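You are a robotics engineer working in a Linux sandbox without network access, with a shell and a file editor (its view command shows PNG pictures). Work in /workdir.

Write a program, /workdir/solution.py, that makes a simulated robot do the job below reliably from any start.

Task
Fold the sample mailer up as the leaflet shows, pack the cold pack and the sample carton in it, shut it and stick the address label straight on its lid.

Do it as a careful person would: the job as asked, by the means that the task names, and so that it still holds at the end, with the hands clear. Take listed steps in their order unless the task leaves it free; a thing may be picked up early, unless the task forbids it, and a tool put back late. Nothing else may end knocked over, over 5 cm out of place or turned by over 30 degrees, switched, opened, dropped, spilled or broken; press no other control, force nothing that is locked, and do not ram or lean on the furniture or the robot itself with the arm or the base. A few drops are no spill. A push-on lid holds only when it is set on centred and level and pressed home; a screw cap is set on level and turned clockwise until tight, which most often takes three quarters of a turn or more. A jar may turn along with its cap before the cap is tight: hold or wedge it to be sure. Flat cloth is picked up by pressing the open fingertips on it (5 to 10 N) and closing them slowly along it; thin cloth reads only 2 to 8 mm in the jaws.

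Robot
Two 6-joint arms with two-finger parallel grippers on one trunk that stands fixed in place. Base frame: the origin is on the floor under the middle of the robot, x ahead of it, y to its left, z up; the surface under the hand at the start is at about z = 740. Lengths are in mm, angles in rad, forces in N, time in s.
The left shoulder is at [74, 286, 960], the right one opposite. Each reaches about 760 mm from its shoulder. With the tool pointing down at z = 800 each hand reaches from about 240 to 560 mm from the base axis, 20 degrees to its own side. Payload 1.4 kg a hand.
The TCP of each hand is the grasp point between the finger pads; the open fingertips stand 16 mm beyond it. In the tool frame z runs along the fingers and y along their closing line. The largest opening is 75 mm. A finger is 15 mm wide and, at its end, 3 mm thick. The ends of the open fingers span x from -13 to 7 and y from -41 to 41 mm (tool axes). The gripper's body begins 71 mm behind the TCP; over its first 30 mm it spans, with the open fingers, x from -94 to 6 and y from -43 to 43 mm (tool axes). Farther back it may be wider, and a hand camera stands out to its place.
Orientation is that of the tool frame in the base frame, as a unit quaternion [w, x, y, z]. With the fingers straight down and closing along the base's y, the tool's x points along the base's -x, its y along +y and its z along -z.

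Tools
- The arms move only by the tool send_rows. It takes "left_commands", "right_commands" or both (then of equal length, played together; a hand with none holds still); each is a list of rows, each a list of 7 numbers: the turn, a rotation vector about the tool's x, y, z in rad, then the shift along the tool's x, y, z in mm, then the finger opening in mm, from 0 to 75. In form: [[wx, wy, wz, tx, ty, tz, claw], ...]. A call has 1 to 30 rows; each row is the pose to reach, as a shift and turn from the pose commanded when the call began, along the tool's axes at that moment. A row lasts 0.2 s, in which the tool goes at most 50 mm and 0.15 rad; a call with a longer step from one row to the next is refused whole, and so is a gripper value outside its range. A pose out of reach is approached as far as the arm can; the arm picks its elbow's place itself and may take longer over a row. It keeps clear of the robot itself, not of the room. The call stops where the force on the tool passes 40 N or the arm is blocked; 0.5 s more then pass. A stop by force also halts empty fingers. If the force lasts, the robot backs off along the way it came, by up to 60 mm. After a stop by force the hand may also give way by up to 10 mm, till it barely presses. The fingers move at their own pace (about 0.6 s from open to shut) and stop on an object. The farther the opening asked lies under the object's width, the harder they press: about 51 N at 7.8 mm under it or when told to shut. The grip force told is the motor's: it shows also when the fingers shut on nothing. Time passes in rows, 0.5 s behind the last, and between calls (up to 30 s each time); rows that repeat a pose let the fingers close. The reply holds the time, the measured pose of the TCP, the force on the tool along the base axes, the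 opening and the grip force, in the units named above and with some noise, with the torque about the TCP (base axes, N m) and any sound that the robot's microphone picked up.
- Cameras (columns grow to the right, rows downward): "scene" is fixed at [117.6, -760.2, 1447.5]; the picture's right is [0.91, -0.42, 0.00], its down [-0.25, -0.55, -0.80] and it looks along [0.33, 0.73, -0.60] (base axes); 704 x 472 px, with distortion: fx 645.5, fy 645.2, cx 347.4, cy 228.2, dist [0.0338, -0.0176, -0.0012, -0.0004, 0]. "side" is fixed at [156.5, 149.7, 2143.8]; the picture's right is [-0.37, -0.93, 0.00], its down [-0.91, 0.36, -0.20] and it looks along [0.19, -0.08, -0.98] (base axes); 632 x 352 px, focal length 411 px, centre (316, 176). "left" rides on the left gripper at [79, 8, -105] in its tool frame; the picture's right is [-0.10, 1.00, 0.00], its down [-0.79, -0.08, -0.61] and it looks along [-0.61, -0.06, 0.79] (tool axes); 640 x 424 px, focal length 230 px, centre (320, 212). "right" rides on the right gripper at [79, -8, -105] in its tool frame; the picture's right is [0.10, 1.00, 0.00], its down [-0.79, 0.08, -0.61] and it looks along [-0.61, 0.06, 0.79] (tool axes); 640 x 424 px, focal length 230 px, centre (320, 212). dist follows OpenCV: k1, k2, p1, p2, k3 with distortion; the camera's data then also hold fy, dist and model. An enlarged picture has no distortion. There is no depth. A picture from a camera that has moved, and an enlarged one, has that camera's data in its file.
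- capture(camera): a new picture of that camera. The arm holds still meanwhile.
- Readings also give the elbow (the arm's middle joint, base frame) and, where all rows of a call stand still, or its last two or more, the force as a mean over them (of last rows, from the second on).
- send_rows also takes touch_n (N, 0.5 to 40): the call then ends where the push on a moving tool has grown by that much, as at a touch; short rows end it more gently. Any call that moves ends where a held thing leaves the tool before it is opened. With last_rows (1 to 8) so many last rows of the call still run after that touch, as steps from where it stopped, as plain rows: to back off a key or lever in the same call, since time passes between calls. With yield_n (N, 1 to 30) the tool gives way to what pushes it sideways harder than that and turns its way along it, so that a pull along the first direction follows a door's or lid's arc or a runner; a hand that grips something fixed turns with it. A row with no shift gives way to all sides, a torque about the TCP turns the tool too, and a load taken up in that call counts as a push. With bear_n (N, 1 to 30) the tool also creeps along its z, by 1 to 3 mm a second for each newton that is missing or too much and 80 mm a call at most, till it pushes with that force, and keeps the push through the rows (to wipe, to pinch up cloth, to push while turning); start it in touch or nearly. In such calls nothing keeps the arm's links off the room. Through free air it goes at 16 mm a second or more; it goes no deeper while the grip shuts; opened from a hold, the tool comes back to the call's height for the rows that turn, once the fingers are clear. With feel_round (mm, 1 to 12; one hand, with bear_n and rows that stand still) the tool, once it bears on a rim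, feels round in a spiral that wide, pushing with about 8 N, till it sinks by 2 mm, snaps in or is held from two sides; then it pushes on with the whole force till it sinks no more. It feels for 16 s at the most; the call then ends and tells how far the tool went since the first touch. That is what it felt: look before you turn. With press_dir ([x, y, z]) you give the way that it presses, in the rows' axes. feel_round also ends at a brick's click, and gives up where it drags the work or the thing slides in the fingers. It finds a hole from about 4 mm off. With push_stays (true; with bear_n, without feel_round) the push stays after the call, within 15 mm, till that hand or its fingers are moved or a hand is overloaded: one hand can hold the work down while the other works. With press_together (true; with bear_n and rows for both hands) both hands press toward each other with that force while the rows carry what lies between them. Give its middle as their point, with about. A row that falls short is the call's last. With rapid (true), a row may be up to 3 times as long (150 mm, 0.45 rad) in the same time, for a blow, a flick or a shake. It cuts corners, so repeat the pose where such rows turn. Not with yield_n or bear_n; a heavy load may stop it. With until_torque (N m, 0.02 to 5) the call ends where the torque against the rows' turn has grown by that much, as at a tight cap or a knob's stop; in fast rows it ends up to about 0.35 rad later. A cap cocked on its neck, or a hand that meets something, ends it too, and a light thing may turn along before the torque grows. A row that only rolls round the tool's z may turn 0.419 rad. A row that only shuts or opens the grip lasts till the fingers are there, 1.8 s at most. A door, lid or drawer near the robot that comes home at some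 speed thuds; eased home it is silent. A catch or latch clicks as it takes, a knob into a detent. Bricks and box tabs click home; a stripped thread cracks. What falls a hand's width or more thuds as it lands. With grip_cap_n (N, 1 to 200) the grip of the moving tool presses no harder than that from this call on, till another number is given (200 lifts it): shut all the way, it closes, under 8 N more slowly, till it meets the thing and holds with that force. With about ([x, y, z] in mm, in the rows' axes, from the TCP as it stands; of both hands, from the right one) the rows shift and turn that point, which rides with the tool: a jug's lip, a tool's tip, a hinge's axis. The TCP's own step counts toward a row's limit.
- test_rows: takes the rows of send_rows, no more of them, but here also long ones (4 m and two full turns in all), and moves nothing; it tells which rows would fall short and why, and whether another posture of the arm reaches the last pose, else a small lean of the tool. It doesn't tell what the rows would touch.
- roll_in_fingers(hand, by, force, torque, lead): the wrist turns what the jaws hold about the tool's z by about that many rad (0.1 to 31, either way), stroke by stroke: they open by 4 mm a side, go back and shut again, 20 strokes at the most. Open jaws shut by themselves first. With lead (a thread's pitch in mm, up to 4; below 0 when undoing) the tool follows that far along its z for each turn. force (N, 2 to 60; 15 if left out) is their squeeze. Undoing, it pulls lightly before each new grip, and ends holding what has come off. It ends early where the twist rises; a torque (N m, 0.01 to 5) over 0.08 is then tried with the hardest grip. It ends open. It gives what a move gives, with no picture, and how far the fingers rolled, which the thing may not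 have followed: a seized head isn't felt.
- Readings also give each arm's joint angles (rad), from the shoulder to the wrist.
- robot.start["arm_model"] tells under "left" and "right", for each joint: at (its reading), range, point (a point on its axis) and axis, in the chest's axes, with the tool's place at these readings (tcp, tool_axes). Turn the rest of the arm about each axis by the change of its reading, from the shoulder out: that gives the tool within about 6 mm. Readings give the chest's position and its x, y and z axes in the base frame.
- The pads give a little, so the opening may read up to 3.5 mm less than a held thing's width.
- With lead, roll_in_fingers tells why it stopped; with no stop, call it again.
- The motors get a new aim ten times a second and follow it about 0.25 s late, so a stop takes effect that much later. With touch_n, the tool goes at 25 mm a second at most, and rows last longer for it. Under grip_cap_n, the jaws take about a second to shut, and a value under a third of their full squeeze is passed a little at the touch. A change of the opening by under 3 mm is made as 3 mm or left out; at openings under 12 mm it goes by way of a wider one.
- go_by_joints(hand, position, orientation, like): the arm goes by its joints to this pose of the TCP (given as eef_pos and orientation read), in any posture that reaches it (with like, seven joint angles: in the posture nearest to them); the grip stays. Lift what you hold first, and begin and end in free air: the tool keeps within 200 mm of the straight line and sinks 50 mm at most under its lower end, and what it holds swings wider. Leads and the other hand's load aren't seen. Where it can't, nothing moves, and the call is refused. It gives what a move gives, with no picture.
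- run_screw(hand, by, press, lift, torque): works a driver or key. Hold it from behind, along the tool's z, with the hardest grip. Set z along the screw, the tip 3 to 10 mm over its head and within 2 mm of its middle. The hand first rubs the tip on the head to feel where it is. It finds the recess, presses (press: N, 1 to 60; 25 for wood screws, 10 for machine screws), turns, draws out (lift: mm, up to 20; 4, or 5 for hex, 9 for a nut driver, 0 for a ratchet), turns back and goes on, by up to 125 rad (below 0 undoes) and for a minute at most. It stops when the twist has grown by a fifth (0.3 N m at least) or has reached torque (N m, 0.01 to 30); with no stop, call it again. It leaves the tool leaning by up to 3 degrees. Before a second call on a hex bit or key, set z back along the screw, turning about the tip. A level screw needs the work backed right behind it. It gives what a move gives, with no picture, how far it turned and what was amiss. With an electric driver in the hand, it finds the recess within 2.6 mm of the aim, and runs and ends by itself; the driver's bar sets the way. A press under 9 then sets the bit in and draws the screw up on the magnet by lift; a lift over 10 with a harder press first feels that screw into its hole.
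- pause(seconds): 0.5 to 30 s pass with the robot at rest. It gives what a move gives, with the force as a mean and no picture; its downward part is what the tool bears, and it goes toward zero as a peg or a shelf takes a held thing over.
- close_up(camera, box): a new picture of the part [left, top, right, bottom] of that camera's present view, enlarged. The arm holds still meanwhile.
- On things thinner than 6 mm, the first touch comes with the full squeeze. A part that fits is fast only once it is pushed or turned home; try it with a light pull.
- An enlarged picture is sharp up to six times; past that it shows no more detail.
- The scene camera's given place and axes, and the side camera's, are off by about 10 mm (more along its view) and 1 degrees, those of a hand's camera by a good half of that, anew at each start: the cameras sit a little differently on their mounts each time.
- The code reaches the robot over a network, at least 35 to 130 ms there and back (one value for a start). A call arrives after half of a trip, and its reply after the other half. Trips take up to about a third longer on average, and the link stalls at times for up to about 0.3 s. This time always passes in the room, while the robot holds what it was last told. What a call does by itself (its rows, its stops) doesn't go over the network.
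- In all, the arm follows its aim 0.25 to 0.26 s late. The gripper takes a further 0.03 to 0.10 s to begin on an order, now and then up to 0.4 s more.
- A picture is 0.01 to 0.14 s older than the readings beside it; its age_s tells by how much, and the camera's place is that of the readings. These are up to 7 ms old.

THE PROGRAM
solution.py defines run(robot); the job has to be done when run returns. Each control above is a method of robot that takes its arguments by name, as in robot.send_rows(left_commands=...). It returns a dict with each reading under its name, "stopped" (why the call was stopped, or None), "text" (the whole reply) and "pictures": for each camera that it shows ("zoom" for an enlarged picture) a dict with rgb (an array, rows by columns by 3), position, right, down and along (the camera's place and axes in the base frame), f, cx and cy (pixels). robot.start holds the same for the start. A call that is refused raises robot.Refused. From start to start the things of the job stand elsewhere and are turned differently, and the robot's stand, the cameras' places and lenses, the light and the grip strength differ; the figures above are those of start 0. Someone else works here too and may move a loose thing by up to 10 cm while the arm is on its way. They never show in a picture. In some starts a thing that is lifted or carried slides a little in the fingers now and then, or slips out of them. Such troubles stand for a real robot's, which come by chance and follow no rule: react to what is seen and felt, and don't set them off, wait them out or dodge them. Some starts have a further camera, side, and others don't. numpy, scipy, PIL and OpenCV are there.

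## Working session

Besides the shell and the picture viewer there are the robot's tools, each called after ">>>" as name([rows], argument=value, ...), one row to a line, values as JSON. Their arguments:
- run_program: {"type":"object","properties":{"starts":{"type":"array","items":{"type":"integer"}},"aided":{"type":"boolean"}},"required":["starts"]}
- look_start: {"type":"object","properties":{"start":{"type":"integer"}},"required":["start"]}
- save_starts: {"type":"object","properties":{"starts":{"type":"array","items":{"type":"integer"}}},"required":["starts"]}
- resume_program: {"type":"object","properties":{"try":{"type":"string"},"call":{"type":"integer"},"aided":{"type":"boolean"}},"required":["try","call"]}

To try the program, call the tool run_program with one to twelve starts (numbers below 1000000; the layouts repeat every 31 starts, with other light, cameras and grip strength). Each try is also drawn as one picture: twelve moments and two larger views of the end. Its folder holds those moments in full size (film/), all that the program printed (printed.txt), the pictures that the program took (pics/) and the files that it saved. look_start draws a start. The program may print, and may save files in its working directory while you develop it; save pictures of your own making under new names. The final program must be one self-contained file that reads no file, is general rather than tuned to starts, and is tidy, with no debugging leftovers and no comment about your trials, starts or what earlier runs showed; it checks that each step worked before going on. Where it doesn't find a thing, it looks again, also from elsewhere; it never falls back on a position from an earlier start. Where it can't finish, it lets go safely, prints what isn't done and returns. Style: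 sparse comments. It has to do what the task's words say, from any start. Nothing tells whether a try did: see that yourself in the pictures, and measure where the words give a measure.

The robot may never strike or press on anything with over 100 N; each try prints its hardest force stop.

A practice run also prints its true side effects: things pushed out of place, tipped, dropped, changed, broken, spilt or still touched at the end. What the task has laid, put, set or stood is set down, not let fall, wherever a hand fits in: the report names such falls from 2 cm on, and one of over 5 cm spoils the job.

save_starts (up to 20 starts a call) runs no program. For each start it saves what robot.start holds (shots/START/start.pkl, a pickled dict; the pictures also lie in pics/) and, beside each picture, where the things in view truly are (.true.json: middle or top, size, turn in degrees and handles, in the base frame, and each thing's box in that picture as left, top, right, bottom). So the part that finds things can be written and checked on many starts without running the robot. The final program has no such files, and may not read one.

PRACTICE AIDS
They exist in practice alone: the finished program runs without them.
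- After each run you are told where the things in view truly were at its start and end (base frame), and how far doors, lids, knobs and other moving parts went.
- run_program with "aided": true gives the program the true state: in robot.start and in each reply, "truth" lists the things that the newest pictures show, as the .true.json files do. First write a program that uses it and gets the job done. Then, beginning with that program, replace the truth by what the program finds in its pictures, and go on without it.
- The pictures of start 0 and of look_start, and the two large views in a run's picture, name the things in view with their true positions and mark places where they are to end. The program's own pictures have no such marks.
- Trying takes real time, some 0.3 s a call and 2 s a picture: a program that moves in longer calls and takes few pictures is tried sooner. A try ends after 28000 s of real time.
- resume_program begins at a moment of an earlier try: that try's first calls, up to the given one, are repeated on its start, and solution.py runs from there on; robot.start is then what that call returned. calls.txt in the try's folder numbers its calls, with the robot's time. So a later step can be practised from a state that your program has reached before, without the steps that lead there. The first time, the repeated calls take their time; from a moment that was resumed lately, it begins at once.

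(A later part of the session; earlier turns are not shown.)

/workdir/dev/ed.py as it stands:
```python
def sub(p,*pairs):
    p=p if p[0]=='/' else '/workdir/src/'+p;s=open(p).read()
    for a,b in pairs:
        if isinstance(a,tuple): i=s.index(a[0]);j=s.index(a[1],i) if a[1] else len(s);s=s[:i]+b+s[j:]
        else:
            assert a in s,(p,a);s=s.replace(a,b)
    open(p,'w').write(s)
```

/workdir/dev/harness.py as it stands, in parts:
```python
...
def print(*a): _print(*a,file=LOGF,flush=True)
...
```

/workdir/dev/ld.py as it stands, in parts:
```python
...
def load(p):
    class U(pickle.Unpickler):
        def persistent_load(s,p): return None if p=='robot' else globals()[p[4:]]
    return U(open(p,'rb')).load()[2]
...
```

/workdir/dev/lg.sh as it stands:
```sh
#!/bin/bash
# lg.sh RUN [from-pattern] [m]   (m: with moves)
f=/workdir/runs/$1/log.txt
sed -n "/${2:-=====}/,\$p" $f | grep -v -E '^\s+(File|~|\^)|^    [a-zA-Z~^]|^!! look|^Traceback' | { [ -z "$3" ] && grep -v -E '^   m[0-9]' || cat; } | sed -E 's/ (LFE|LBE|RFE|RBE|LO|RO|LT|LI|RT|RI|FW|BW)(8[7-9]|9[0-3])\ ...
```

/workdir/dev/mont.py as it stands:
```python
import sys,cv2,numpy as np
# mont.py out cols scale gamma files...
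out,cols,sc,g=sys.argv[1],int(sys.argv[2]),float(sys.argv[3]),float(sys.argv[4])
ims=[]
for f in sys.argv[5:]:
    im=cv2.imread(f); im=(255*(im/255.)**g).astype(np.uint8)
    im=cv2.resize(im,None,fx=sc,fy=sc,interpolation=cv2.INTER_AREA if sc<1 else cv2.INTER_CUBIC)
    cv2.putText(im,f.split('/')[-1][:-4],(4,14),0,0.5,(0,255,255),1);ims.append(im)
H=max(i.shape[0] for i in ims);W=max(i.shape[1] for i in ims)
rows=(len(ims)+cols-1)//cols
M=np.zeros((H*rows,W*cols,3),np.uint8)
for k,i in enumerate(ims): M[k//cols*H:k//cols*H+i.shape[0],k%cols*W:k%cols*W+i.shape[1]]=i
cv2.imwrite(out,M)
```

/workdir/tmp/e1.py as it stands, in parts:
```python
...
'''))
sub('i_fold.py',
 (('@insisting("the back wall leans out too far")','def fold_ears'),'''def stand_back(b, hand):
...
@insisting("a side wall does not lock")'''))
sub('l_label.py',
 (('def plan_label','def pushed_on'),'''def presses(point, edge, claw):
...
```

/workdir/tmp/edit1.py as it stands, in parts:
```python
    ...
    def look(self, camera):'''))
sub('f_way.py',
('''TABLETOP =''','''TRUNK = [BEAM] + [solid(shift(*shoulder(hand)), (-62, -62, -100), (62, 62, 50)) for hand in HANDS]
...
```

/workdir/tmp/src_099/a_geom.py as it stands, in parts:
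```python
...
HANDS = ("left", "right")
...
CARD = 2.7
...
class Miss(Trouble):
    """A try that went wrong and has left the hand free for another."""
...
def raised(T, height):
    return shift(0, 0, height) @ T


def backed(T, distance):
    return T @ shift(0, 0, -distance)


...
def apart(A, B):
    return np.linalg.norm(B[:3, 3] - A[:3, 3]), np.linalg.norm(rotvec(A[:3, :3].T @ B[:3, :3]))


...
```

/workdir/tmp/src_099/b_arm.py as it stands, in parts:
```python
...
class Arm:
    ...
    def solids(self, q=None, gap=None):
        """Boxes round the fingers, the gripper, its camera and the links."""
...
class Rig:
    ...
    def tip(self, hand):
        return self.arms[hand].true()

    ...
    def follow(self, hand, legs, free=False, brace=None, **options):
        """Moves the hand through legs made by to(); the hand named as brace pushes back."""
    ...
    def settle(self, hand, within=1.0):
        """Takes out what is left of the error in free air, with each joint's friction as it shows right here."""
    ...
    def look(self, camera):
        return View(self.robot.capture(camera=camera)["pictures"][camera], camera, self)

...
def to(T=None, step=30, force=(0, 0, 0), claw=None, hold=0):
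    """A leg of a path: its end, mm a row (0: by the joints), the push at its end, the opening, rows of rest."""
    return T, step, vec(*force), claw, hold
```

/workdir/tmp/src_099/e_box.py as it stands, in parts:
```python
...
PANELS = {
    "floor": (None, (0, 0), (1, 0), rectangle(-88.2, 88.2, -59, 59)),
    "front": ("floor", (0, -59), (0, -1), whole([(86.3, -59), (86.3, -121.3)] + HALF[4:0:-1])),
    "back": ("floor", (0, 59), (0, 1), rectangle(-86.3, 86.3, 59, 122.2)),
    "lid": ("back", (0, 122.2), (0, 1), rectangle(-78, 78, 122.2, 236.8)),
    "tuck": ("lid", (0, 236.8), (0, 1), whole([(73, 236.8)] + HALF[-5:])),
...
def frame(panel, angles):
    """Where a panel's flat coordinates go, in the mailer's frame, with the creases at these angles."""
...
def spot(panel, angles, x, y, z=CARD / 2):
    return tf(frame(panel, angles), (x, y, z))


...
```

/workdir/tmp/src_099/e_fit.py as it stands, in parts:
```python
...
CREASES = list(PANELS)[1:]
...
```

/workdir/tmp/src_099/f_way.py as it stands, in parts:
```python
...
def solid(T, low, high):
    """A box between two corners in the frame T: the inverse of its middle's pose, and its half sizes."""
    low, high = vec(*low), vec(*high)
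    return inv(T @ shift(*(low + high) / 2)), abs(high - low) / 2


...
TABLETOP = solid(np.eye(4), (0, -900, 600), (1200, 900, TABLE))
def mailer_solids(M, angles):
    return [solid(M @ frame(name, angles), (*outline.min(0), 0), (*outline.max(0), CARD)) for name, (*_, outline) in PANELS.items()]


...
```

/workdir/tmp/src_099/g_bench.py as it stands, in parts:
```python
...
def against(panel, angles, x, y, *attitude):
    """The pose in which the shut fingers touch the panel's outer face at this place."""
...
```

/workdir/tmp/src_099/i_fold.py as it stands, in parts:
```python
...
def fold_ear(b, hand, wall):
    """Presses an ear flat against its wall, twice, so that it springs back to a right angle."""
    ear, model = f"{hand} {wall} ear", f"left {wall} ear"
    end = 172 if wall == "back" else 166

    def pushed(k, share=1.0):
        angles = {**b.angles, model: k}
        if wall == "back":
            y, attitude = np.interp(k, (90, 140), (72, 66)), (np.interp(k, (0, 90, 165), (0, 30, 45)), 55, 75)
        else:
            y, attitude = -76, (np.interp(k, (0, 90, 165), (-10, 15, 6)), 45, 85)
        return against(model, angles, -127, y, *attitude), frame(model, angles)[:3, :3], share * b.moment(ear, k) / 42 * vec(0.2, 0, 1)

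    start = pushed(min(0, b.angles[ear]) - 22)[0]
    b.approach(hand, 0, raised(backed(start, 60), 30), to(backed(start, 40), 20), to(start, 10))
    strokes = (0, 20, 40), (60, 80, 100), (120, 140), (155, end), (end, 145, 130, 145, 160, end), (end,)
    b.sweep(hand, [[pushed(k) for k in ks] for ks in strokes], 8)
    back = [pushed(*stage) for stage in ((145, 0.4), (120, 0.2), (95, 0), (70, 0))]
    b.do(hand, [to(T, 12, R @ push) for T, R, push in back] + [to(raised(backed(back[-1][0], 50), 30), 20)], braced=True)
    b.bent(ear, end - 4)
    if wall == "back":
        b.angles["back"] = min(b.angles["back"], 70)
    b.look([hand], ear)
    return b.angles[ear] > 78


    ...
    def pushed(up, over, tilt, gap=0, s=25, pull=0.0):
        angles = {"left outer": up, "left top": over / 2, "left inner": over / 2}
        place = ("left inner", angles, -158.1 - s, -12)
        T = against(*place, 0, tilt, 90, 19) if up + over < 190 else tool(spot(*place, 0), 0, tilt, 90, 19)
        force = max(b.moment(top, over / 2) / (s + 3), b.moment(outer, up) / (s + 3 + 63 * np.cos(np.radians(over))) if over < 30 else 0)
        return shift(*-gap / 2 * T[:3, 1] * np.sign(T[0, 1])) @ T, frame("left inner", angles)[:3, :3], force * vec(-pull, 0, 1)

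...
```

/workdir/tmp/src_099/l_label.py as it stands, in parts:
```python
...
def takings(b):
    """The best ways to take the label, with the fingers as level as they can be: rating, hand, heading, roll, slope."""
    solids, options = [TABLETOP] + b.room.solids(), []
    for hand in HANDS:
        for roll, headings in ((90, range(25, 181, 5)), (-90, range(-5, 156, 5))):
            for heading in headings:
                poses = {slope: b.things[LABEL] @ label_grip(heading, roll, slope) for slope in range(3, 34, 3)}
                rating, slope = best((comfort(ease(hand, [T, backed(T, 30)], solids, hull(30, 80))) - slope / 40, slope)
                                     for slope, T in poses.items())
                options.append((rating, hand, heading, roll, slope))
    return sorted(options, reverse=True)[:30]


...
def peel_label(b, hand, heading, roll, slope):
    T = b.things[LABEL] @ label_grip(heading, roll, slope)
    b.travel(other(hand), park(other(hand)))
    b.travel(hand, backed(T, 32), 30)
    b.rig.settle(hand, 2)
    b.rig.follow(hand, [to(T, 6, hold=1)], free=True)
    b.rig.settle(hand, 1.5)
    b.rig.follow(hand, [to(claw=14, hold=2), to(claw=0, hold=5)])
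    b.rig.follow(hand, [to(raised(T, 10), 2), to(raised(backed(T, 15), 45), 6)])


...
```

```bash
cd /workdir && python dev/mont.py tmp/m.png 2 0.9 0.7 runs/099_start9/stop700.jpg runs/099_start9/stop779.jpg; for s in 13 1 20; do dev/lg.sh 099_start$s "===== 9" m | sed -E 's/ dq.*//' | cut -c1-200 | grep -v "^ m.*\(find\|lookout\|settle\)"; done
```

```text
===== 9 sticking the label on
> stick_label 679
 sight 682 find address label (541 -189 77.3) true (543 -188 -103.4) z816 tilt 0
> turn_mailer 682
 gaps 60.4 60.1
> peel_label 682 left 75 90 3
 m683 peel_label r [-594 -228 200] lag [-1 2 -1] F [0 0 0] g60
 m684 peel_label l [308 58 78] lag [0 1 1] F [0 0 0] g30
 m685 peel_label l [324 85 76] lag [-1 2 -2] F [0 0 0] g30
 m689 peel_label l [324 85 76] lag [1 -1 1] F [0 0 0] g0
 label 690 [325.9 98.6 77. ] -15.0 tilt 3
 m691 peel_label l [317 73 122] lag [4 -3 4] F [0 0 0] g0
 label 692 [315.3 87.1 118. ] -15.0 tilt 3
 gaps 0.1 60.1
 m693 bring_label l [15 -6 113] lag [-3 1 0] F [0 0 0] g0
 look 696 lies_still le sc si share 0.83 moved (-0.0 0.7 0.1) err (-0.4 0.7 0.1) | LID91 TK88 LW103 RW89
 fit_held 698 (2.3 0.6 -1.9) true (-0.9 -1.3 -0.7) tilt 30
 m699 lay_label l [13 -6 99] lag [2 1 2] F [0 0 0] g0
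 m701 lay_label l [13 -6 82] lag [0 0 -1] F [0 0 0] g0
 label 702 [11.5 1.8 77. ] 1.0 tilt 30
 m703 press_label r [-39 17 108] lag [2 -2 2] F [0 0 0] g0
 m704 press_label r [-39 17 82] lag [1 -2 -1] F [0 0 0] g0
 m707 press_label r [-39 17 73] lag [-1 -4 7] F [0 0 -8] g0
 label 708 [12.4 0.7 76. ] 1.0 tilt 30
 m710 lay_label l [-10 -35 115] lag [-1 -2 -3] F [0 0 0] g12
 label 711 [14.2 -3.4 75. ] 1.0 tilt 23
 m712 lay_label r [-39 17 103] lag [-2 -2 -3] F [0 0 0] g0
 label 713 [12.2 -3.3 64. ] 1.0 tilt 2
 m714 lay_label l [-345 -186 200] lag [-1 1 1] F [0 0 0] g12
 look 719 label_on_lid share 0.73 moved (-0.9 -0.9 0.1) err (-1.3 -0.9 0.1) | LID91 TK88 RW89
 sight 720 label_on_lid address label (429 118 -86.6) true (429 121 -86.4) z804 tilt 2
 m721 press_label r [-16 2 105] lag [-2 0 -1] F [0 0 0] g0
 m722 press_label r [-16 2 79] lag [-2 0 0] F [0 0 0] g0
 m726 press_label r [-16 2 70] lag [-2 3 5] F [0 0 -8] g0
 m727 rub_label r [-16 2 100] lag [-2 -1 -1] F [0 0 0] g0
 m728 press_label r [-16 -10 105] lag [2 1 3] F [0 0 0] g64
 m729 press_label r [-16 -10 79] lag [0 -1 1] F [0 0 0] g64
 m730 press_label r [-16 -10 70] lag [2 3 6] F [0 0 -8] g64
 m731 rub_label r [-16 -10 100] lag [-1 -2 -3] F [0 0 0] g64
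 m732 press_label r [-16 14 105] lag [1 1 3] F [0 0 0] g64
 m733 press_label r [-16 14 79] lag [0 0 1] F [0 0 0] g64
 m734 press_label r [-16 14 70] lag [2 3 5] F [0 0 -8] g64
 m735 rub_label r [-16 14 100] lag [-1 -2 0] F [0 0 0] g64
 look 741 label_on_lid share 0.76 moved (0.5 0.7 0.0) err (-0.8 -0.2 0.0) | LID92 RW89
 sight 743 label_on_lid address label (429 123 -86.4) true (430 121 -86.4) z804 tilt 2
CK 10 call 743 pics 261
 m744 withdraw r [-594 -229 200] lag [-4 3 2] F [0 0 0] g60
 m745 withdraw l [-345 -186 200] lag [0 2 1] F [0 0 0] g75
 m746 withdraw r [-594 -229 200] lag [1 -2 0] F [0 0 0] g75
done
===== 9 sticking the label on
> stick_label 683
 sight 686 find address label (546 -318 60.5) true (550 -318 -119.6) z816 tilt 0
> turn_mailer 686
 gaps 59.8 59.8
> peel_label 686 right 75 90 6
 m687 peel_label r [-390 31 79] lag [0 0 2] F [0 0 0] g30
 m690 peel_label r [-417 49 76] lag [-1 -2 2] F [0 0 0] g30
 m693 peel_label r [-417 49 76] lag [1 2 5] F [0 0 0] g0
 label 694 [425.1 60.5 77. ] -41.9 tilt 1
 m695 peel_label r [-404 40 123] lag [0 1 1] F [0 0 0] g0
 label 696 [411.7 51.3 124. ] -42.9 tilt 6
 gaps 59.8 0.0
 m697 bring_label r [-15 -6 114] lag [-4 0 -4] F [0 0 0] g0
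 look 701 lies_still share 0.88 moved (-0.4 0.7 -0.1) err (-0.3 0.3 0.0) | LID91 TK88 LW89 RW89
 fit_held 703 None true (-3.5 1.1 -0.0) tilt 30
 fit_held 705 (-3.6 1.3 -0.2) true (-3.6 1.2 0.0) tilt 30
 m706 lay_label r [-19 -7 99] lag [-1 -1 -2] F [0 0 0] g0
 m710 lay_label r [-19 -7 82] lag [2 1 1] F [0 0 0] g0
 label 711 [17. 3.4 76. ] 0.1 tilt 31
 m712 press_label l [48 12 107] lag [0 1 2] F [0 0 0] g0
 m713 press_label l [48 12 81] lag [0 -1 0] F [0 0 0] g0
 m714 press_label l [48 12 72] lag [0 -3 2] F [0 0 -8] g0
 label 715 [17.2 4.4 76. ] 0.1 tilt 30
 m717 lay_label r [9 -31 115] lag [0 -2 2] F [0 0 0] g12
 label 718 [20.4 0.5 78. ] 0.1 tilt 30
 m719 lay_label l [48 12 102] lag [0 -1 1] F [0 0 0] g0
 label 720 [16.5 1.4 65. ] -0.9 tilt 4
 m721 lay_label r [-505 -285 200] lag [-1 2 0] F [0 0 0] g12
 look 725 label_on_lid le sc si share 0.89 moved (-0.0 0.4 -0.0) err (0.1 -0.1 0.1) | LID91 TK88 LW89
 sight 726 label_on_lid address label (405 68 -79.3) true (406 68 -78.6) z805 tilt 4
 m727 press_label l [16 1 101] lag [1 1 1] F [0 0 0] g0
 m728 press_label l [16 1 75] lag [-1 -1 1] F [0 0 0] g0
 m732 press_label l [16 1 66] lag [0 0 2] F [0 0 -8] g0
 m733 rub_label l [16 1 96] lag [-1 -2 1] F [0 0 0] g0
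 m734 press_label l [16 -11 101] lag [0 1 2] F [0 0 0] g64
 m735 press_label l [16 -11 75] lag [-1 1 0] F [0 0 0] g64
 m736 press_label l [16 -11 66] lag [-1 0 3] F [0 0 -8] g64
 m737 rub_label l [16 -11 96] lag [-2 -2 0] F [0 0 0] g64
 m738 press_label l [17 13 101] lag [3 -2 1] F [0 0 0] g64
 m739 press_label l [17 13 75] lag [0 -2 -1] F [0 0 0] g64
 m740 press_label l [17 13 66] lag [0 -2 2] F [0 0 -8] g64
 m741 rub_label l [17 13 96] lag [-2 -2 1] F [0 0 0] g64
 look 747 label_on_lid share 0.92 moved (-0.1 -0.5 0.1) err (-0.0 -0.4 0.2) | LID91 LW89 RW89
 sight 748 label_on_lid address label (404 70 -79.0) true (406 68 -79.6) z804 tilt 2
CK 10 call 748 pics 244
 m749 withdraw r [-505 -285 200] lag [-1 0 0] F [0 0 0] g60
 m750 withdraw l [-414 -84 200] lag [1 0 -1] F [0 0 0] g75
 m751 withdraw r [-505 -285 200] lag [-1 -1 0] F [0 0 0] g75
done
===== 9 sticking the label on
> stick_label 658
 sight 661 find address label (313 -341 -53.6) true (314 -340 -53.8) z816 tilt 0
> turn_mailer 661
 gaps 60.0 60.2
> peel_label 661 right 120 -90 27
 m662 peel_label r [-489 -180 91] lag [3 0 3] F [0 0 0] g30
 m664 peel_label r [-466 -163 76] lag [1 -1 0] F [0 0 0] g30
 m665 peel_label r [-466 -163 76] lag [-1 -5 -13] F [0 0 0] g0
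 label 666 [423.3 -160.4 86. ] 21.1 tilt 22
 m667 peel_label r [-477 -171 128] lag [0 2 1] F [0 0 0] g0
 label 668 [438.6 -180. 113. ] 31.1 tilt 31
 gaps 60.0 0.0
 m669 bring_label r [-53 -8 115] lag [-3 2 -2] F [0 0 0] g0
 look 673 lies_still share 0.85 moved (-0.3 0.4 0.0) err (-0.4 0.2 -0.2) | LID91 TK88 LW103 RW89
 fit_held 675 (0.5 -0.8 2.6) true (0.4 -0.9 5.1) tilt 30
 m676 lay_label r [-52 -8 100] lag [4 0 1] F [0 0 0] g0
 m679 lay_label r [-52 -8 83] lag [-2 1 1] F [0 0 0] g0
 label 680 [12.8 1. 77. ] 2.1 tilt 30
 m681 press_label l [15 15 104] lag [3 1 4] F [0 0 0] g44
 m682 press_label l [15 15 78] lag [-1 -1 0] F [0 0 0] g44
 m683 press_label l [15 15 70] lag [-2 -1 1] F [0 0 -8] g44
 label 684 [11.8 1.2 76. ] 1.1 tilt 30
 m686 lay_label r [-81 -31 116] lag [0 -1 -5] F [0 0 0] g12
 label 687 [13.7 -4.3 65. ] 1.1 tilt 0
 m688 lay_label l [15 15 100] lag [-5 0 0] F [0 0 0] g44
 label 689 [13.7 -4.3 64. ] 1.1 tilt 2
 m690 lay_label r [-535 -276 200] lag [1 -1 0] F [0 0 0] g12
 look 694 label_on_lid le sc si share 0.86 moved (0.0 0.1 0.1) err (0.2 -0.2 -0.1) | LID91 TK88 LW103
 sight 695 label_on_lid address label (385 100 -77.7) true (386 97 -76.8) z804 tilt 2
 m696 press_label l [11 -4 101] lag [1 1 2] F [0 0 0] g0
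 m697 press_label l [11 -4 75] lag [-2 -1 0] F [0 0 0] g0
 m700 press_label l [11 -4 66] lag [0 -2 3] F [0 0 -8] g0
 m701 rub_label l [11 -4 96] lag [-1 -3 0] F [0 0 0] g0
 m702 press_label l [11 -16 101] lag [-2 1 -1] F [0 0 0] g64
 m703 press_label l [11 -16 75] lag [-1 -1 -1] F [0 0 0] g64
 m704 press_label l [11 -16 66] lag [1 0 4] F [0 0 -8] g64
 m705 rub_label l [11 -16 96] lag [-1 -2 1] F [0 0 0] g64
 m706 press_label l [11 8 101] lag [-2 1 1] F [0 0 0] g64
 m707 press_label l [11 8 75] lag [-1 0 0] F [0 0 0] g64
 m708 press_label l [11 8 66] lag [0 -1 3] F [0 0 -8] g64
 m709 rub_label l [11 8 96] lag [-2 -3 0] F [0 0 0] g64
 look 715 label_on_lid share 0.89 moved (0.0 -0.1 -0.1) err (0.1 -0.4 -0.1) | LID91 LW103 RW89
 sight 716 label_on_lid address label (386 100 -77.8) true (386 97 -76.8) z804 tilt 2
CK 10 call 716 pics 247
 m717 withdraw r [-535 -276 200] lag [-1 4 1] F [0 0 0] g60
 m718 withdraw l [-384 -78 200] lag [0 0 0] F [0 0 0] g75
 m719 withdraw r [-535 -276 200] lag [2 -2 -1] F [0 0 0] g75
done
```

View /workdir/tmp/m.png

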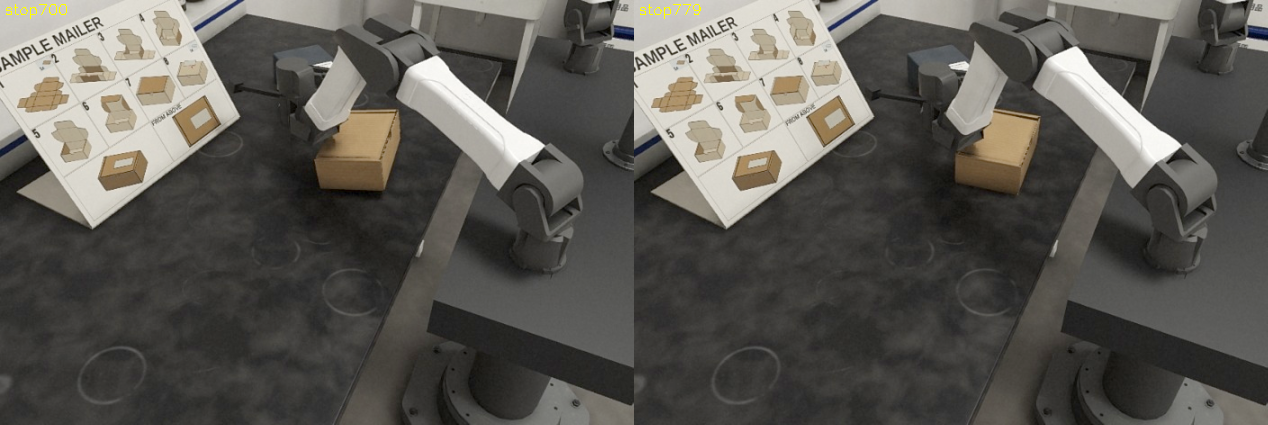

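```bash
cd /workdir && for s in 13 1; do grep -n "fold_ear_left_back" runs/099_start$s/log.txt | head -3; dev/lg.sh 099_start$s "> fold_ear_left_back" m | cut -c1-230 | head -42; done; cat dev/lg.sh
```

```text
289:> fold_ear_left_back 359
295:!! miss fold_ear_left_back something is in the left hand's way
296:> fold_ear_left_back 367
> fold_ear_left_back 359
 m360 fold_ear l [-144 117 57] lag [-2 0 4] F [0 0 0] g0 dq [1 30 1 -2 -25 11] 
 m361 fold_ear l [-95 117 -7] lag [13 2 -9] F [0 0 0] g0 dq [40 31 23 -65 9 11] 
 m362 fold_ear l [-144 117 57] lag [-1 -2 -1] F [0 0 0] g0 dq [-8 -24 -35 35 18 -20] 
 m363 lookout l [-101 -7 215] lag [-1 0 1] F [0 0 0] g60 dq [4 -23 16 -15 16 21] 
 look 367 fold_ear share 0.77 moved (0.1 0.8 -0.2) err (-0.4 -0.4 -0.1) | BW68 RFE96
!! miss fold_ear_left_back something is in the left hand's way
> fold_ear_left_back 367
 m368 fold_ear l [-144 116 58] lag [1 2 5] F [0 0 0] g0 dq [6 16 -14 -19 -25 22] 
 m369 fold_ear l [-95 116 -7] lag [11 1 -8] F [0 0 0] g0 dq [34 36 8 -45 -1 5] 
 m370 fold_ear l [-144 116 58] lag [-2 -3 0] F [0 0 0] g0 dq [-9 -27 -31 43 21 -28] 
 m371 lookout l [-101 -7 215] lag [-2 -1 0] F [0 0 0] g60 dq [0 -20 6 -3 14 13] 
 look 375 fold_ear share 0.77 moved (0.1 0.2 -0.1) err (-0.4 -0.7 -0.0) | BW68 RFE96
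!! miss fold_ear_left_back something is in the left hand's way
> fold_ear_left_back 375
 m376 fold_ear l [-145 115 58] lag [2 1 4] F [0 0 0] g0 dq [8 2 11 -38 -24 28] 
 m377 fold_ear l [-96 115 -6] lag [8 0 -8] F [0 0 0] g0 dq [27 36 6 -36 -3 6] 
 m378 fold_ear l [-122 44 21] lag [0 3 0] F [1 -1 0] g0 dq [10 -31 17 -25 6 30] 
 m379 fold_ear l [-82 24 28] lag [-2 0 -2] F [2 1 0] g0 dq [7 -18 7 -37 12 29] 
 m380 fold_ear l [-55 34 19] lag [4 -5 0] F [1 2 -1] g0 dq [10 17 8 -45 28 26] 
 m381 fold_ear l [-44 51 12] lag [6 -4 2] F [0 3 -1] g0 dq [5 16 -27 -36 36 20] 
 m382 fold_ear l [-44 51 12] lag [2 -5 -2] F [1 2 -1] g0 dq [4 21 -24 -33 27 16] 
 m383 fold_ear l [-44 51 12] lag [2 -4 -2] F [1 2 -1] g0 dq [6 22 -22 -29 20 15] 
 m384 fold_ear l [-143 13 86] lag [0 -2 -1] F [0 0 0] g0 dq [-7 -21 -24 38 -25 -26] 
 m385 lookout l [-101 -7 215] lag [2 -1 1] F [0 0 0] g60 dq [12 -23 -20 17 17 -14] 
 look 389 fold_ear share 0.79 moved (0.6 0.6 -0.3) err (0.1 -0.4 -0.3) | BW69 LBE96 RFE96
> fold_ear_left_front 389
 m390 fold_ear l [-156 -91 91] lag [-1 0 -1] F [0 0 0] g0 dq [-10 18 10 -13 -25 15] 
 m391 fold_ear l [-114 -99 18] lag [3 2 -3] F [0 0 0] g0 dq [17 24 9 -34 -21 25] 
 m392 fold_ear l [-123 -39 18] lag [-1 4 0] F [1 1 0] g0 dq [-6 -36 13 -46 -26 25] 
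 m393 fold_ear l [-83 -17 19] lag [-3 7 0] F [2 0 0] g0 dq [14 -27 5 -19 4 28] 
 m394 fold_ear l [-58 -26 19] lag [-3 7 -2] F [2 -2 0] g0 dq [14 25 -17 28 -34 -8] 
 m395 fold_ear l [-46 -40 18] lag [-1 3 -1] F [1 -2 0] g0 dq [19 -22 16 15 -24 -10] 
 m396 fold_ear l [-46 -40 18] lag [0 4 1] F [1 -2 0] g0 dq [16 -27 20 2 -27 -11] 
 m397 fold_ear l [-46 -40 18] lag [-1 3 0] F [1 -1 0] g0 dq [14 -23 16 1 -27 -11] 
 m398 fold_ear l [-139 -27 84] lag [1 -5 -2] F [0 0 0] g0 dq [-4 -27 -5 19 -19 -14] 
 m399 lookout l [-101 -7 215] lag [0 1 1] F [0 0 0] g60 dq [8 -20 -25 18 15 -18] 
 look 403 fold_ear share 0.81 moved (-0.0 0.3 -0.1) err (-0.1 -0.4 -0.1) | BW69 LFE96 LBE96 RFE96
CK 5 call 403 pics 134
===== 5 rolling the side walls in
> roll_side_left 403
> stand_back 403 left
307:> fold_ear_left_back 349
313:!! miss fold_ear_left_back something is in the left hand's way
314:> fold_ear_left_back 357
> fold_ear_left_back 349
 m350 fold_ear l [-157 107 59] lag [-2 6 3] F [0 0 0] g0 dq [-10 29 -41 14 -25 14] 
 m351 fold_ear l [-108 107 -5] lag [10 -2 -8] F [0 0 0] g0 dq [32 40 19 -51 -13 12] 
 m352 fold_ear l [-157 107 59] lag [-2 -2 -1] F [0 0 0] g0 dq [-9 -35 -24 29 22 -15] 
 m353 lookout l [-101 -7 215] lag [-2 -3 0] F [0 0 0] g60 dq [3 -26 21 -14 13 -15] 
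 look 357 fold_ear share 0.81 moved (0.1 -0.3 0.0) err (0.0 -0.0 0.1) | BW66 RFE96
!! miss fold_ear_left_back something is in the left hand's way
> fold_ear_left_back 357
 m358 fold_ear l [-157 107 59] lag [-1 5 1] F [0 0 0] g0 dq [-9 31 -37 4 -29 14] 
 m359 fold_ear l [-108 107 -5] lag [11 0 -7] F [0 0 0] g0 dq [32 37 26 -63 -15 12] 
 m360 fold_ear l [-157 107 59] lag [-2 -6 -3] F [0 0 0] g0 dq [-9 -44 -1 19 21 -14] 
 m361 lookout l [-101 -7 215] lag [0 -2 -1] F [0 0 0] g60 dq [8 -22 19 -13 16 -15] 
 look 365 fold_ear share 0.81 moved (-0.0 0.0 -0.0) err (-0.0 0.0 0.1) | BW66 RFE96
!! miss fold_ear_left_back something is in the left hand's way
> fold_ear_left_back 365
 m366 fold_ear l [-157 107 59] lag [-1 1 1] F [0 0 0] g0 dq [-9 15 -7 -1 -26 18] 
 m367 fold_ear l [-108 107 -5] lag [7 -1 -7] F [0 0 0] g0 dq [25 32 29 -49 -12 8] 
 m368 fold_ear l [-122 45 21] lag [-2 8 2] F [1 -1 0] g0 dq [11 -27 11 -21 4 28] 
 m369 fold_ear l [-82 25 29] lag [-3 3 0] F [1 1 0] g0 dq [10 -32 14 -34 23 24] 
 m370 fold_ear l [-55 34 20] lag [2 -2 -2] F [0 2 0] g0 dq [12 16 5 -29 31 23] 
 m371 fold_ear l [-44 51 12] lag [2 -14 -8] F [0 3 -1] g0 dq [6 22 -26 -27 32 15] 
 m372 fold_ear l [-44 51 12] lag [0 -7 -3] F [0 1 -1] g0 dq [7 23 -21 -25 35 19] 
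 m373 fold_ear l [-44 51 12] lag [0 -7 -3] F [0 1 -1] g0 dq [8 21 -19 -13 28 9] 
 m374 fold_ear l [-143 14 87] lag [-2 -6 -3] F [0 0 0] g0 dq [-12 -25 -18 34 -28 -20] 
 m375 lookout l [-101 -7 215] lag [-3 -1 -3] F [0 0 0] g60 dq [5 -19 -29 26 13 -19] 
 look 379 fold_ear share 0.84 moved (-0.1 0.6 -0.2) err (-0.1 0.6 -0.1) | BW66 LBE96 RFE96
> fold_ear_left_front 379
 m380 fold_ear l [-156 -90 92] lag [0 3 2] F [0 0 0] g0 dq [-6 10 16 -19 -26 19] 
 m381 fold_ear l [-115 -98 19] lag [1 3 -3] F [0 0 0] g0 dq [13 23 14 -31 -20 19] 
 m382 fold_ear l [-123 -38 18] lag [-2 5 0] F [1 1 0] g0 dq [-4 -33 14 -49 24 30] 
 m383 fold_ear l [-83 -16 17] lag [-4 5 0] F [2 0 0] g0 dq [13 -30 18 -33 4 32] 
 m384 fold_ear l [-58 -25 17] lag [-5 1 -5] F [2 -1 0] g0 dq [13 22 -10 22 -35 -10] 
 m385 fold_ear l [-46 -40 18] lag [2 3 1] F [0 -2 0] g0 dq [26 -23 22 13 -22 -12] 
 m386 fold_ear l [-46 -40 18] lag [1 4 2] F [1 -2 0] g0 dq [20 -23 14 19 -32 -13] 
 m387 fold_ear l [-46 -40 18] lag [1 3 2] F [1 -1 0] g0 dq [19 -24 11 18 -35 -10] 
 m388 fold_ear l [-139 -27 83] lag [-1 -6 -3] F [0 0 0] g0 dq [-9 -23 -16 25 -26 -15] 
 m389 lookout l [-101 -7 215] lag [-2 -1 -2] F [0 0 0] g60 dq [6 -25 -21 19 13 -13] 
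 look 393 fold_ear share 0.84 moved (0.0 -0.3 0.2) err (-0.1 0.3 0.1) | BW66 LFE97 LBE96 RFE96
CK 5 call 393 pics 117
===== 5 rolling the side walls in
> roll_side_left 393
> stand_back 393 left
#!/bin/bash
# lg.sh RUN [from-pattern] [m]   (m: with moves)
f=/workdir/runs/$1/log.txt
sed -n "/${2:-=====}/,\$p" $f | grep -v -E '^\s+(File|~|\^)|^    [a-zA-Z~^]|^!! look|^Traceback' | { [ -z "$3" ] && grep -v -E '^   m[0-9]' || cat; } | sed -E 's/ (LFE|LBE|RFE|RBE|LO|RO|LT|LI|RT|RI|FW|BW)(8[7-9]|9[0-3])\b//g; s/  +/ /g; s/\[ /[/g; s/ le ri sc si//; s/ [0-9.]+s$//; s/ \| off$//' | cut -c1-170
```

```bash
cd /workdir && cat dev/ld.py | head -30; cat src/e_box.py; cat > tmp/q.py <<'EOF'
import sys;sys.path.insert(0,'/workdir/dev')
from ld import *
for s in (13,1,9,20):
    b=load(f'runs/099_start{s}/ck_4.pkl');b=b[-1] if isinstance(b,tuple) else b
    print(s,{k:round(v) for k,v in b.angles.items() if abs(v)>1})
for back in (68,88):
  for k in (0,-10,-22,-30,-40):
    A={**dict.fromkeys(CREASES,0),'back':back,'left back ear':k}
    print(back,k,against('left back ear',A,-127,72,0,55,75)[:3,3].round(),spot('left back ear',A,-127,72,0).round())
EOF
python tmp/q.py
```

```text
import sys,pickle,glob,time;sys.path.insert(0,'/workdir/dev')
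from opt import *
def load(p):
    class U(pickle.Unpickler):
        def persistent_load(s,p): return None if p=='robot' else globals()[p[4:]]
    return U(open(p,'rb')).load()[2]
def residuals(b):
    sv=b.survey
    for view,place,CM,w,ends in sv.sights:
        arm=b.rig.arms.get(view.name)
        cam=arm.base@forward(view.name,view.q+arm.offsets+FLEX*gravity(view.name,view.q)-LASH*view.sense)@arm.mount if arm else b.rig.mounts[view.name]@view.told
        E=inv(cam@CM)@flat(*sv.places[place]);r=np.r_[rotvec(E[:3,:3]),E[:3,3]]
        print(view.name,place,np.degrees(r[:3]),r[3:],'w %.1f'%np.linalg.norm(w@r),None if ends is None else (view.pixels(tf(inv(arm.mount),finger_ends(view.gap)))-ends).ravel())
    print((sv.unknowns/sv.spread))
if __name__=='__main__': residuals(load(sys.argv[1]))


# ---------------------------------------------------------------- the mailer

def mirrored(points, s):
    return np.array([(s * x, y) for x, y in points], float)


def whole(half):
    return np.array(half + [(-x, y) for x, y in half[::-1]], float)


EAR = [(85, 62), (136, 62), (140.4, 65.8), (140.4, 103.5), (115.1, 117.4), (85, 119.4)]
WING = [(76.7, 123.5), (86, 125.3), (94, 128.7), (104, 135.7), (114.2, 146.2), (123.8, 159.3), (131.8, 172.4),
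        (131.8, 210.2), (76.7, 230)]
INNER = [(158.1, -56), (220.1, -52.8), (220.1, 52.8), (158.1, 56)]

# Each panel: its parent, a point of its crease, the way from the crease into it, its outline. All as they lie flat.
PANELS = {
    "floor": (None, (0, 0), (1, 0), rectangle(-88.2, 88.2, -59, 59)),
    "front": ("floor", (0, -59), (0, -1), whole([(86.3, -59), (86.3, -121.3)] + HALF[4:0:-1])),
    "back": ("floor", (0, 59), (0, 1), rectangle(-86.3, 86.3, 59, 122.2)),
    "lid": ("back", (0, 122.2), (0, 1), rectangle(-78, 78, 122.2, 236.8)),
    "tuck": ("lid", (0, 236.8), (0, 1), whole([(73, 236.8)] + HALF[-5:])),
}
for hand_name, sign in (("left", -1), ("right", 1)):
    PANELS.update({
        hand_name + " front ear": ("front", (85 * sign, 0), (sign, 0), mirrored(EAR, sign) * (1, -1)),
        hand_name + " back ear": ("back", (85 * sign, 0), (sign, 0), mirrored(EAR, sign)),
        hand_name + " outer": ("floor", (88.2 * sign, 0), (sign, 0), mirrored(rectangle(88.2, 151.4, -60.3, 60.3), sign)),
        hand_name + " top": (hand_name + " outer", (151.4 * sign, 0), (sign, 0), mirrored(rectangle(151.4, 158.1, -56, 56), sign)),
        hand_name + " inner": (hand_name + " top", (158.1 * sign, 0), (sign, 0), mirrored(INNER, sign)),
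        hand_name + " wing": ("lid", (76.7 * sign, 0), (sign, 0), mirrored(WING, sign)),
    })


def frame(panel, angles):
    """Where a panel's flat coordinates go, in the mailer's frame, with the creases at these angles."""
    parent, (x, y), (dx, dy), _ = PANELS[panel]
    if parent is None:
        return np.eye(4)
    R, P = rot(np.radians(angles.get(panel, 0)) * vec(dy, -dx, 0)), vec(x, y, CARD / 2)
    return frame(parent, angles) @ pose(R, P - R @ P)


def spot(panel, angles, x, y, z=CARD / 2):
    return tf(frame(panel, angles), (x, y, z))


def tool(point, heading=90.0, tilt=0.0, roll=0.0, lean=0.0):
    """A tip pose in the mailer's frame, for the left hand.

    The fingers tilt so that they point toward heading, and lean to its left. With no roll the jaws close across that
    heading and the camera is underneath; roll turns the hand counterclockwise as seen from above.
    """
    return pose(rz(heading) @ ry(-tilt) @ rx(lean) @ rz(roll) @ DOWN, point)


def for_hand(hand, T):
    """The left hand's pose, or its mirror image for the right hand."""
    return T if hand == "left" else np.diag([-1.0, 1, 1, 1]) @ T @ np.diag([1.0, -1, 1, 1])


@functools.cache
def hull(gap, depth=0):
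    """Points on the hand, in the tip frame, from that far behind the tip on."""
    points = [(x, s * (gap / 2 + thick), -d) for d in range(depth, 88, 8) for s in (-1, 1) for thick in (0, 3 + 0.2 * d)
              for x in np.linspace(7, -7 - d, 2 + d // 18)]
    points += [(x, y, z) for x in np.linspace(-94, 6, 5) for y in np.linspace(-52, 52, 5) for z in (-87, -117)]
    points += [(35 * np.cos(a) - 44, 35 * np.sin(a), z) for a in np.arange(8) * np.pi / 4 for z in range(-130, -231, -25)]
    points += [(x, 0, -125) for x in (20, 40)] + [(79 + x, y, z - 121) for x in (-16, 16) for y in (-20, 20) for z in (-16, 12)]
    return np.array(points, float)
13 {'front': 90, 'back': 88, 'left back ear': -15, 'right back ear': -20}
1 {'front': 90, 'back': 82, 'left back ear': -6, 'right back ear': -15}
9 {'front': 90, 'back': 83, 'lid': -1, 'left back ear': -3, 'right back ear': -12}
20 {'front': 90, 'back': 87, 'lid': -1, 'left back ear': -7, 'right back ear': -16}
68 0 [-127.   77.    8.] [-127.   65.   13.]
68 -10 [-123.   87.    4.] [-126.   72.   10.]
68 -22 [-115.  100.   -1.] [-123.   80.    7.]
68 -30 [-106.  109.   -5.] [-121.   84.    5.]
68 -40 [-91. 117.  -8.] [-116.   90.    3.]
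88 0 [-127.   70.   14.] [-127.   61.   14.]
88 -10 [-124.   80.   14.] [-126.   68.   14.]
88 -22 [-118.   91.   13.] [-123.   76.   14.]
88 -30 [-111.   98.   13.] [-121.   82.   14.]
88 -40 [-100.  107.   13.] [-116.   87.   13.]
```

```bash
cd /workdir && cat > tmp/e2.py <<'EOF'
import sys;sys.path.insert(0,'/workdir/dev')
from ed import sub
sub('f_way.py',('''    return [solid(M @ frame(name, angles), (*outline.min(0), 0), (*outline.max(0), CARD)) for name, (*_, outline) in PANELS.items()]
''','''    panels = [solid(M @ frame(name, angles), (*outline.min(0), 0), (*outline.max(0), CARD)) for name, (*_, outline) in PANELS.items()]
    return panels + [solid(M, (-88, -59, 0), (88, 59, 63))] if angles["lid"] > 80 else panels
'''))
sub('i_fold.py',('''    start = pushed(min(0, b.angles[ear]) - 22)[0]
''','''    start = pushed(np.clip(b.angles[ear] - 18, -30, -22))[0]
    start[2, 3] = max(start[2, 3], 6)
'''))
sub('l_label.py',('''    solids, options = [TABLETOP] + b.room.solids(), []
''','''    solids, options = [TABLETOP] + b.room.solids() + mailer_solids(b.M, b.angles), []
'''),('''    b.rig.settle(hand, 2)
    b.rig.follow(hand, [to(T, 6, hold=1)], free=True)
    b.rig.settle(hand, 1.5)
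''','''    for goal in (backed(T, 32), T):
        b.rig.follow(hand, [to(goal, 6, hold=1)], free=True)
        if apart(b.rig.tip(hand), goal)[0] > 12:
            b.rig.follow(hand, [to(raised(backed(T, 40), 30), 12)])
            b.look(HANDS)
            raise Miss(f"something is in the {hand} hand's way")
        b.rig.settle(hand, 1.5)
'''))
EOF
python tmp/e2.py && python dev/t_lab.py 9 20 7 11 12 18 21 && python dev/build.py dev keep quiet lab
```

```text
9 0 [380. 140.] -80 1.38 take 0.48 best 0.53 (('right', 110, 90, 3), 90, 36) 11.6s
20 0 [380. 110.] -80 0.57 take -0.34 best -0.34 (('right', 125, -90, 27), 90, 30) 2.8s
7 0 [372. 160.] -77 1.13 take 0.22 best 0.33 (('right', 125, -90, 12), 90, 30) 2.4s
11 0 [365.  40.] -87 1.28 take 0.40 best 0.49 (('left', 50, -90, 6), 90, 36) 2.7s
12 0 [380. 130.] -87 1.38 take 0.50 best 0.53 (('left', 75, -90, 3), 90, 36) 13.6s
18 0 [358.  30.] -90 1.10 take 0.29 best 0.29 (('right', 155, -90, 12), 180, 25) 12.2s
21 0 [395. 140.] -74 1.24 take 0.43 best 0.43 (('left', 25, 90, 6), 0, 25) 5.6s
```

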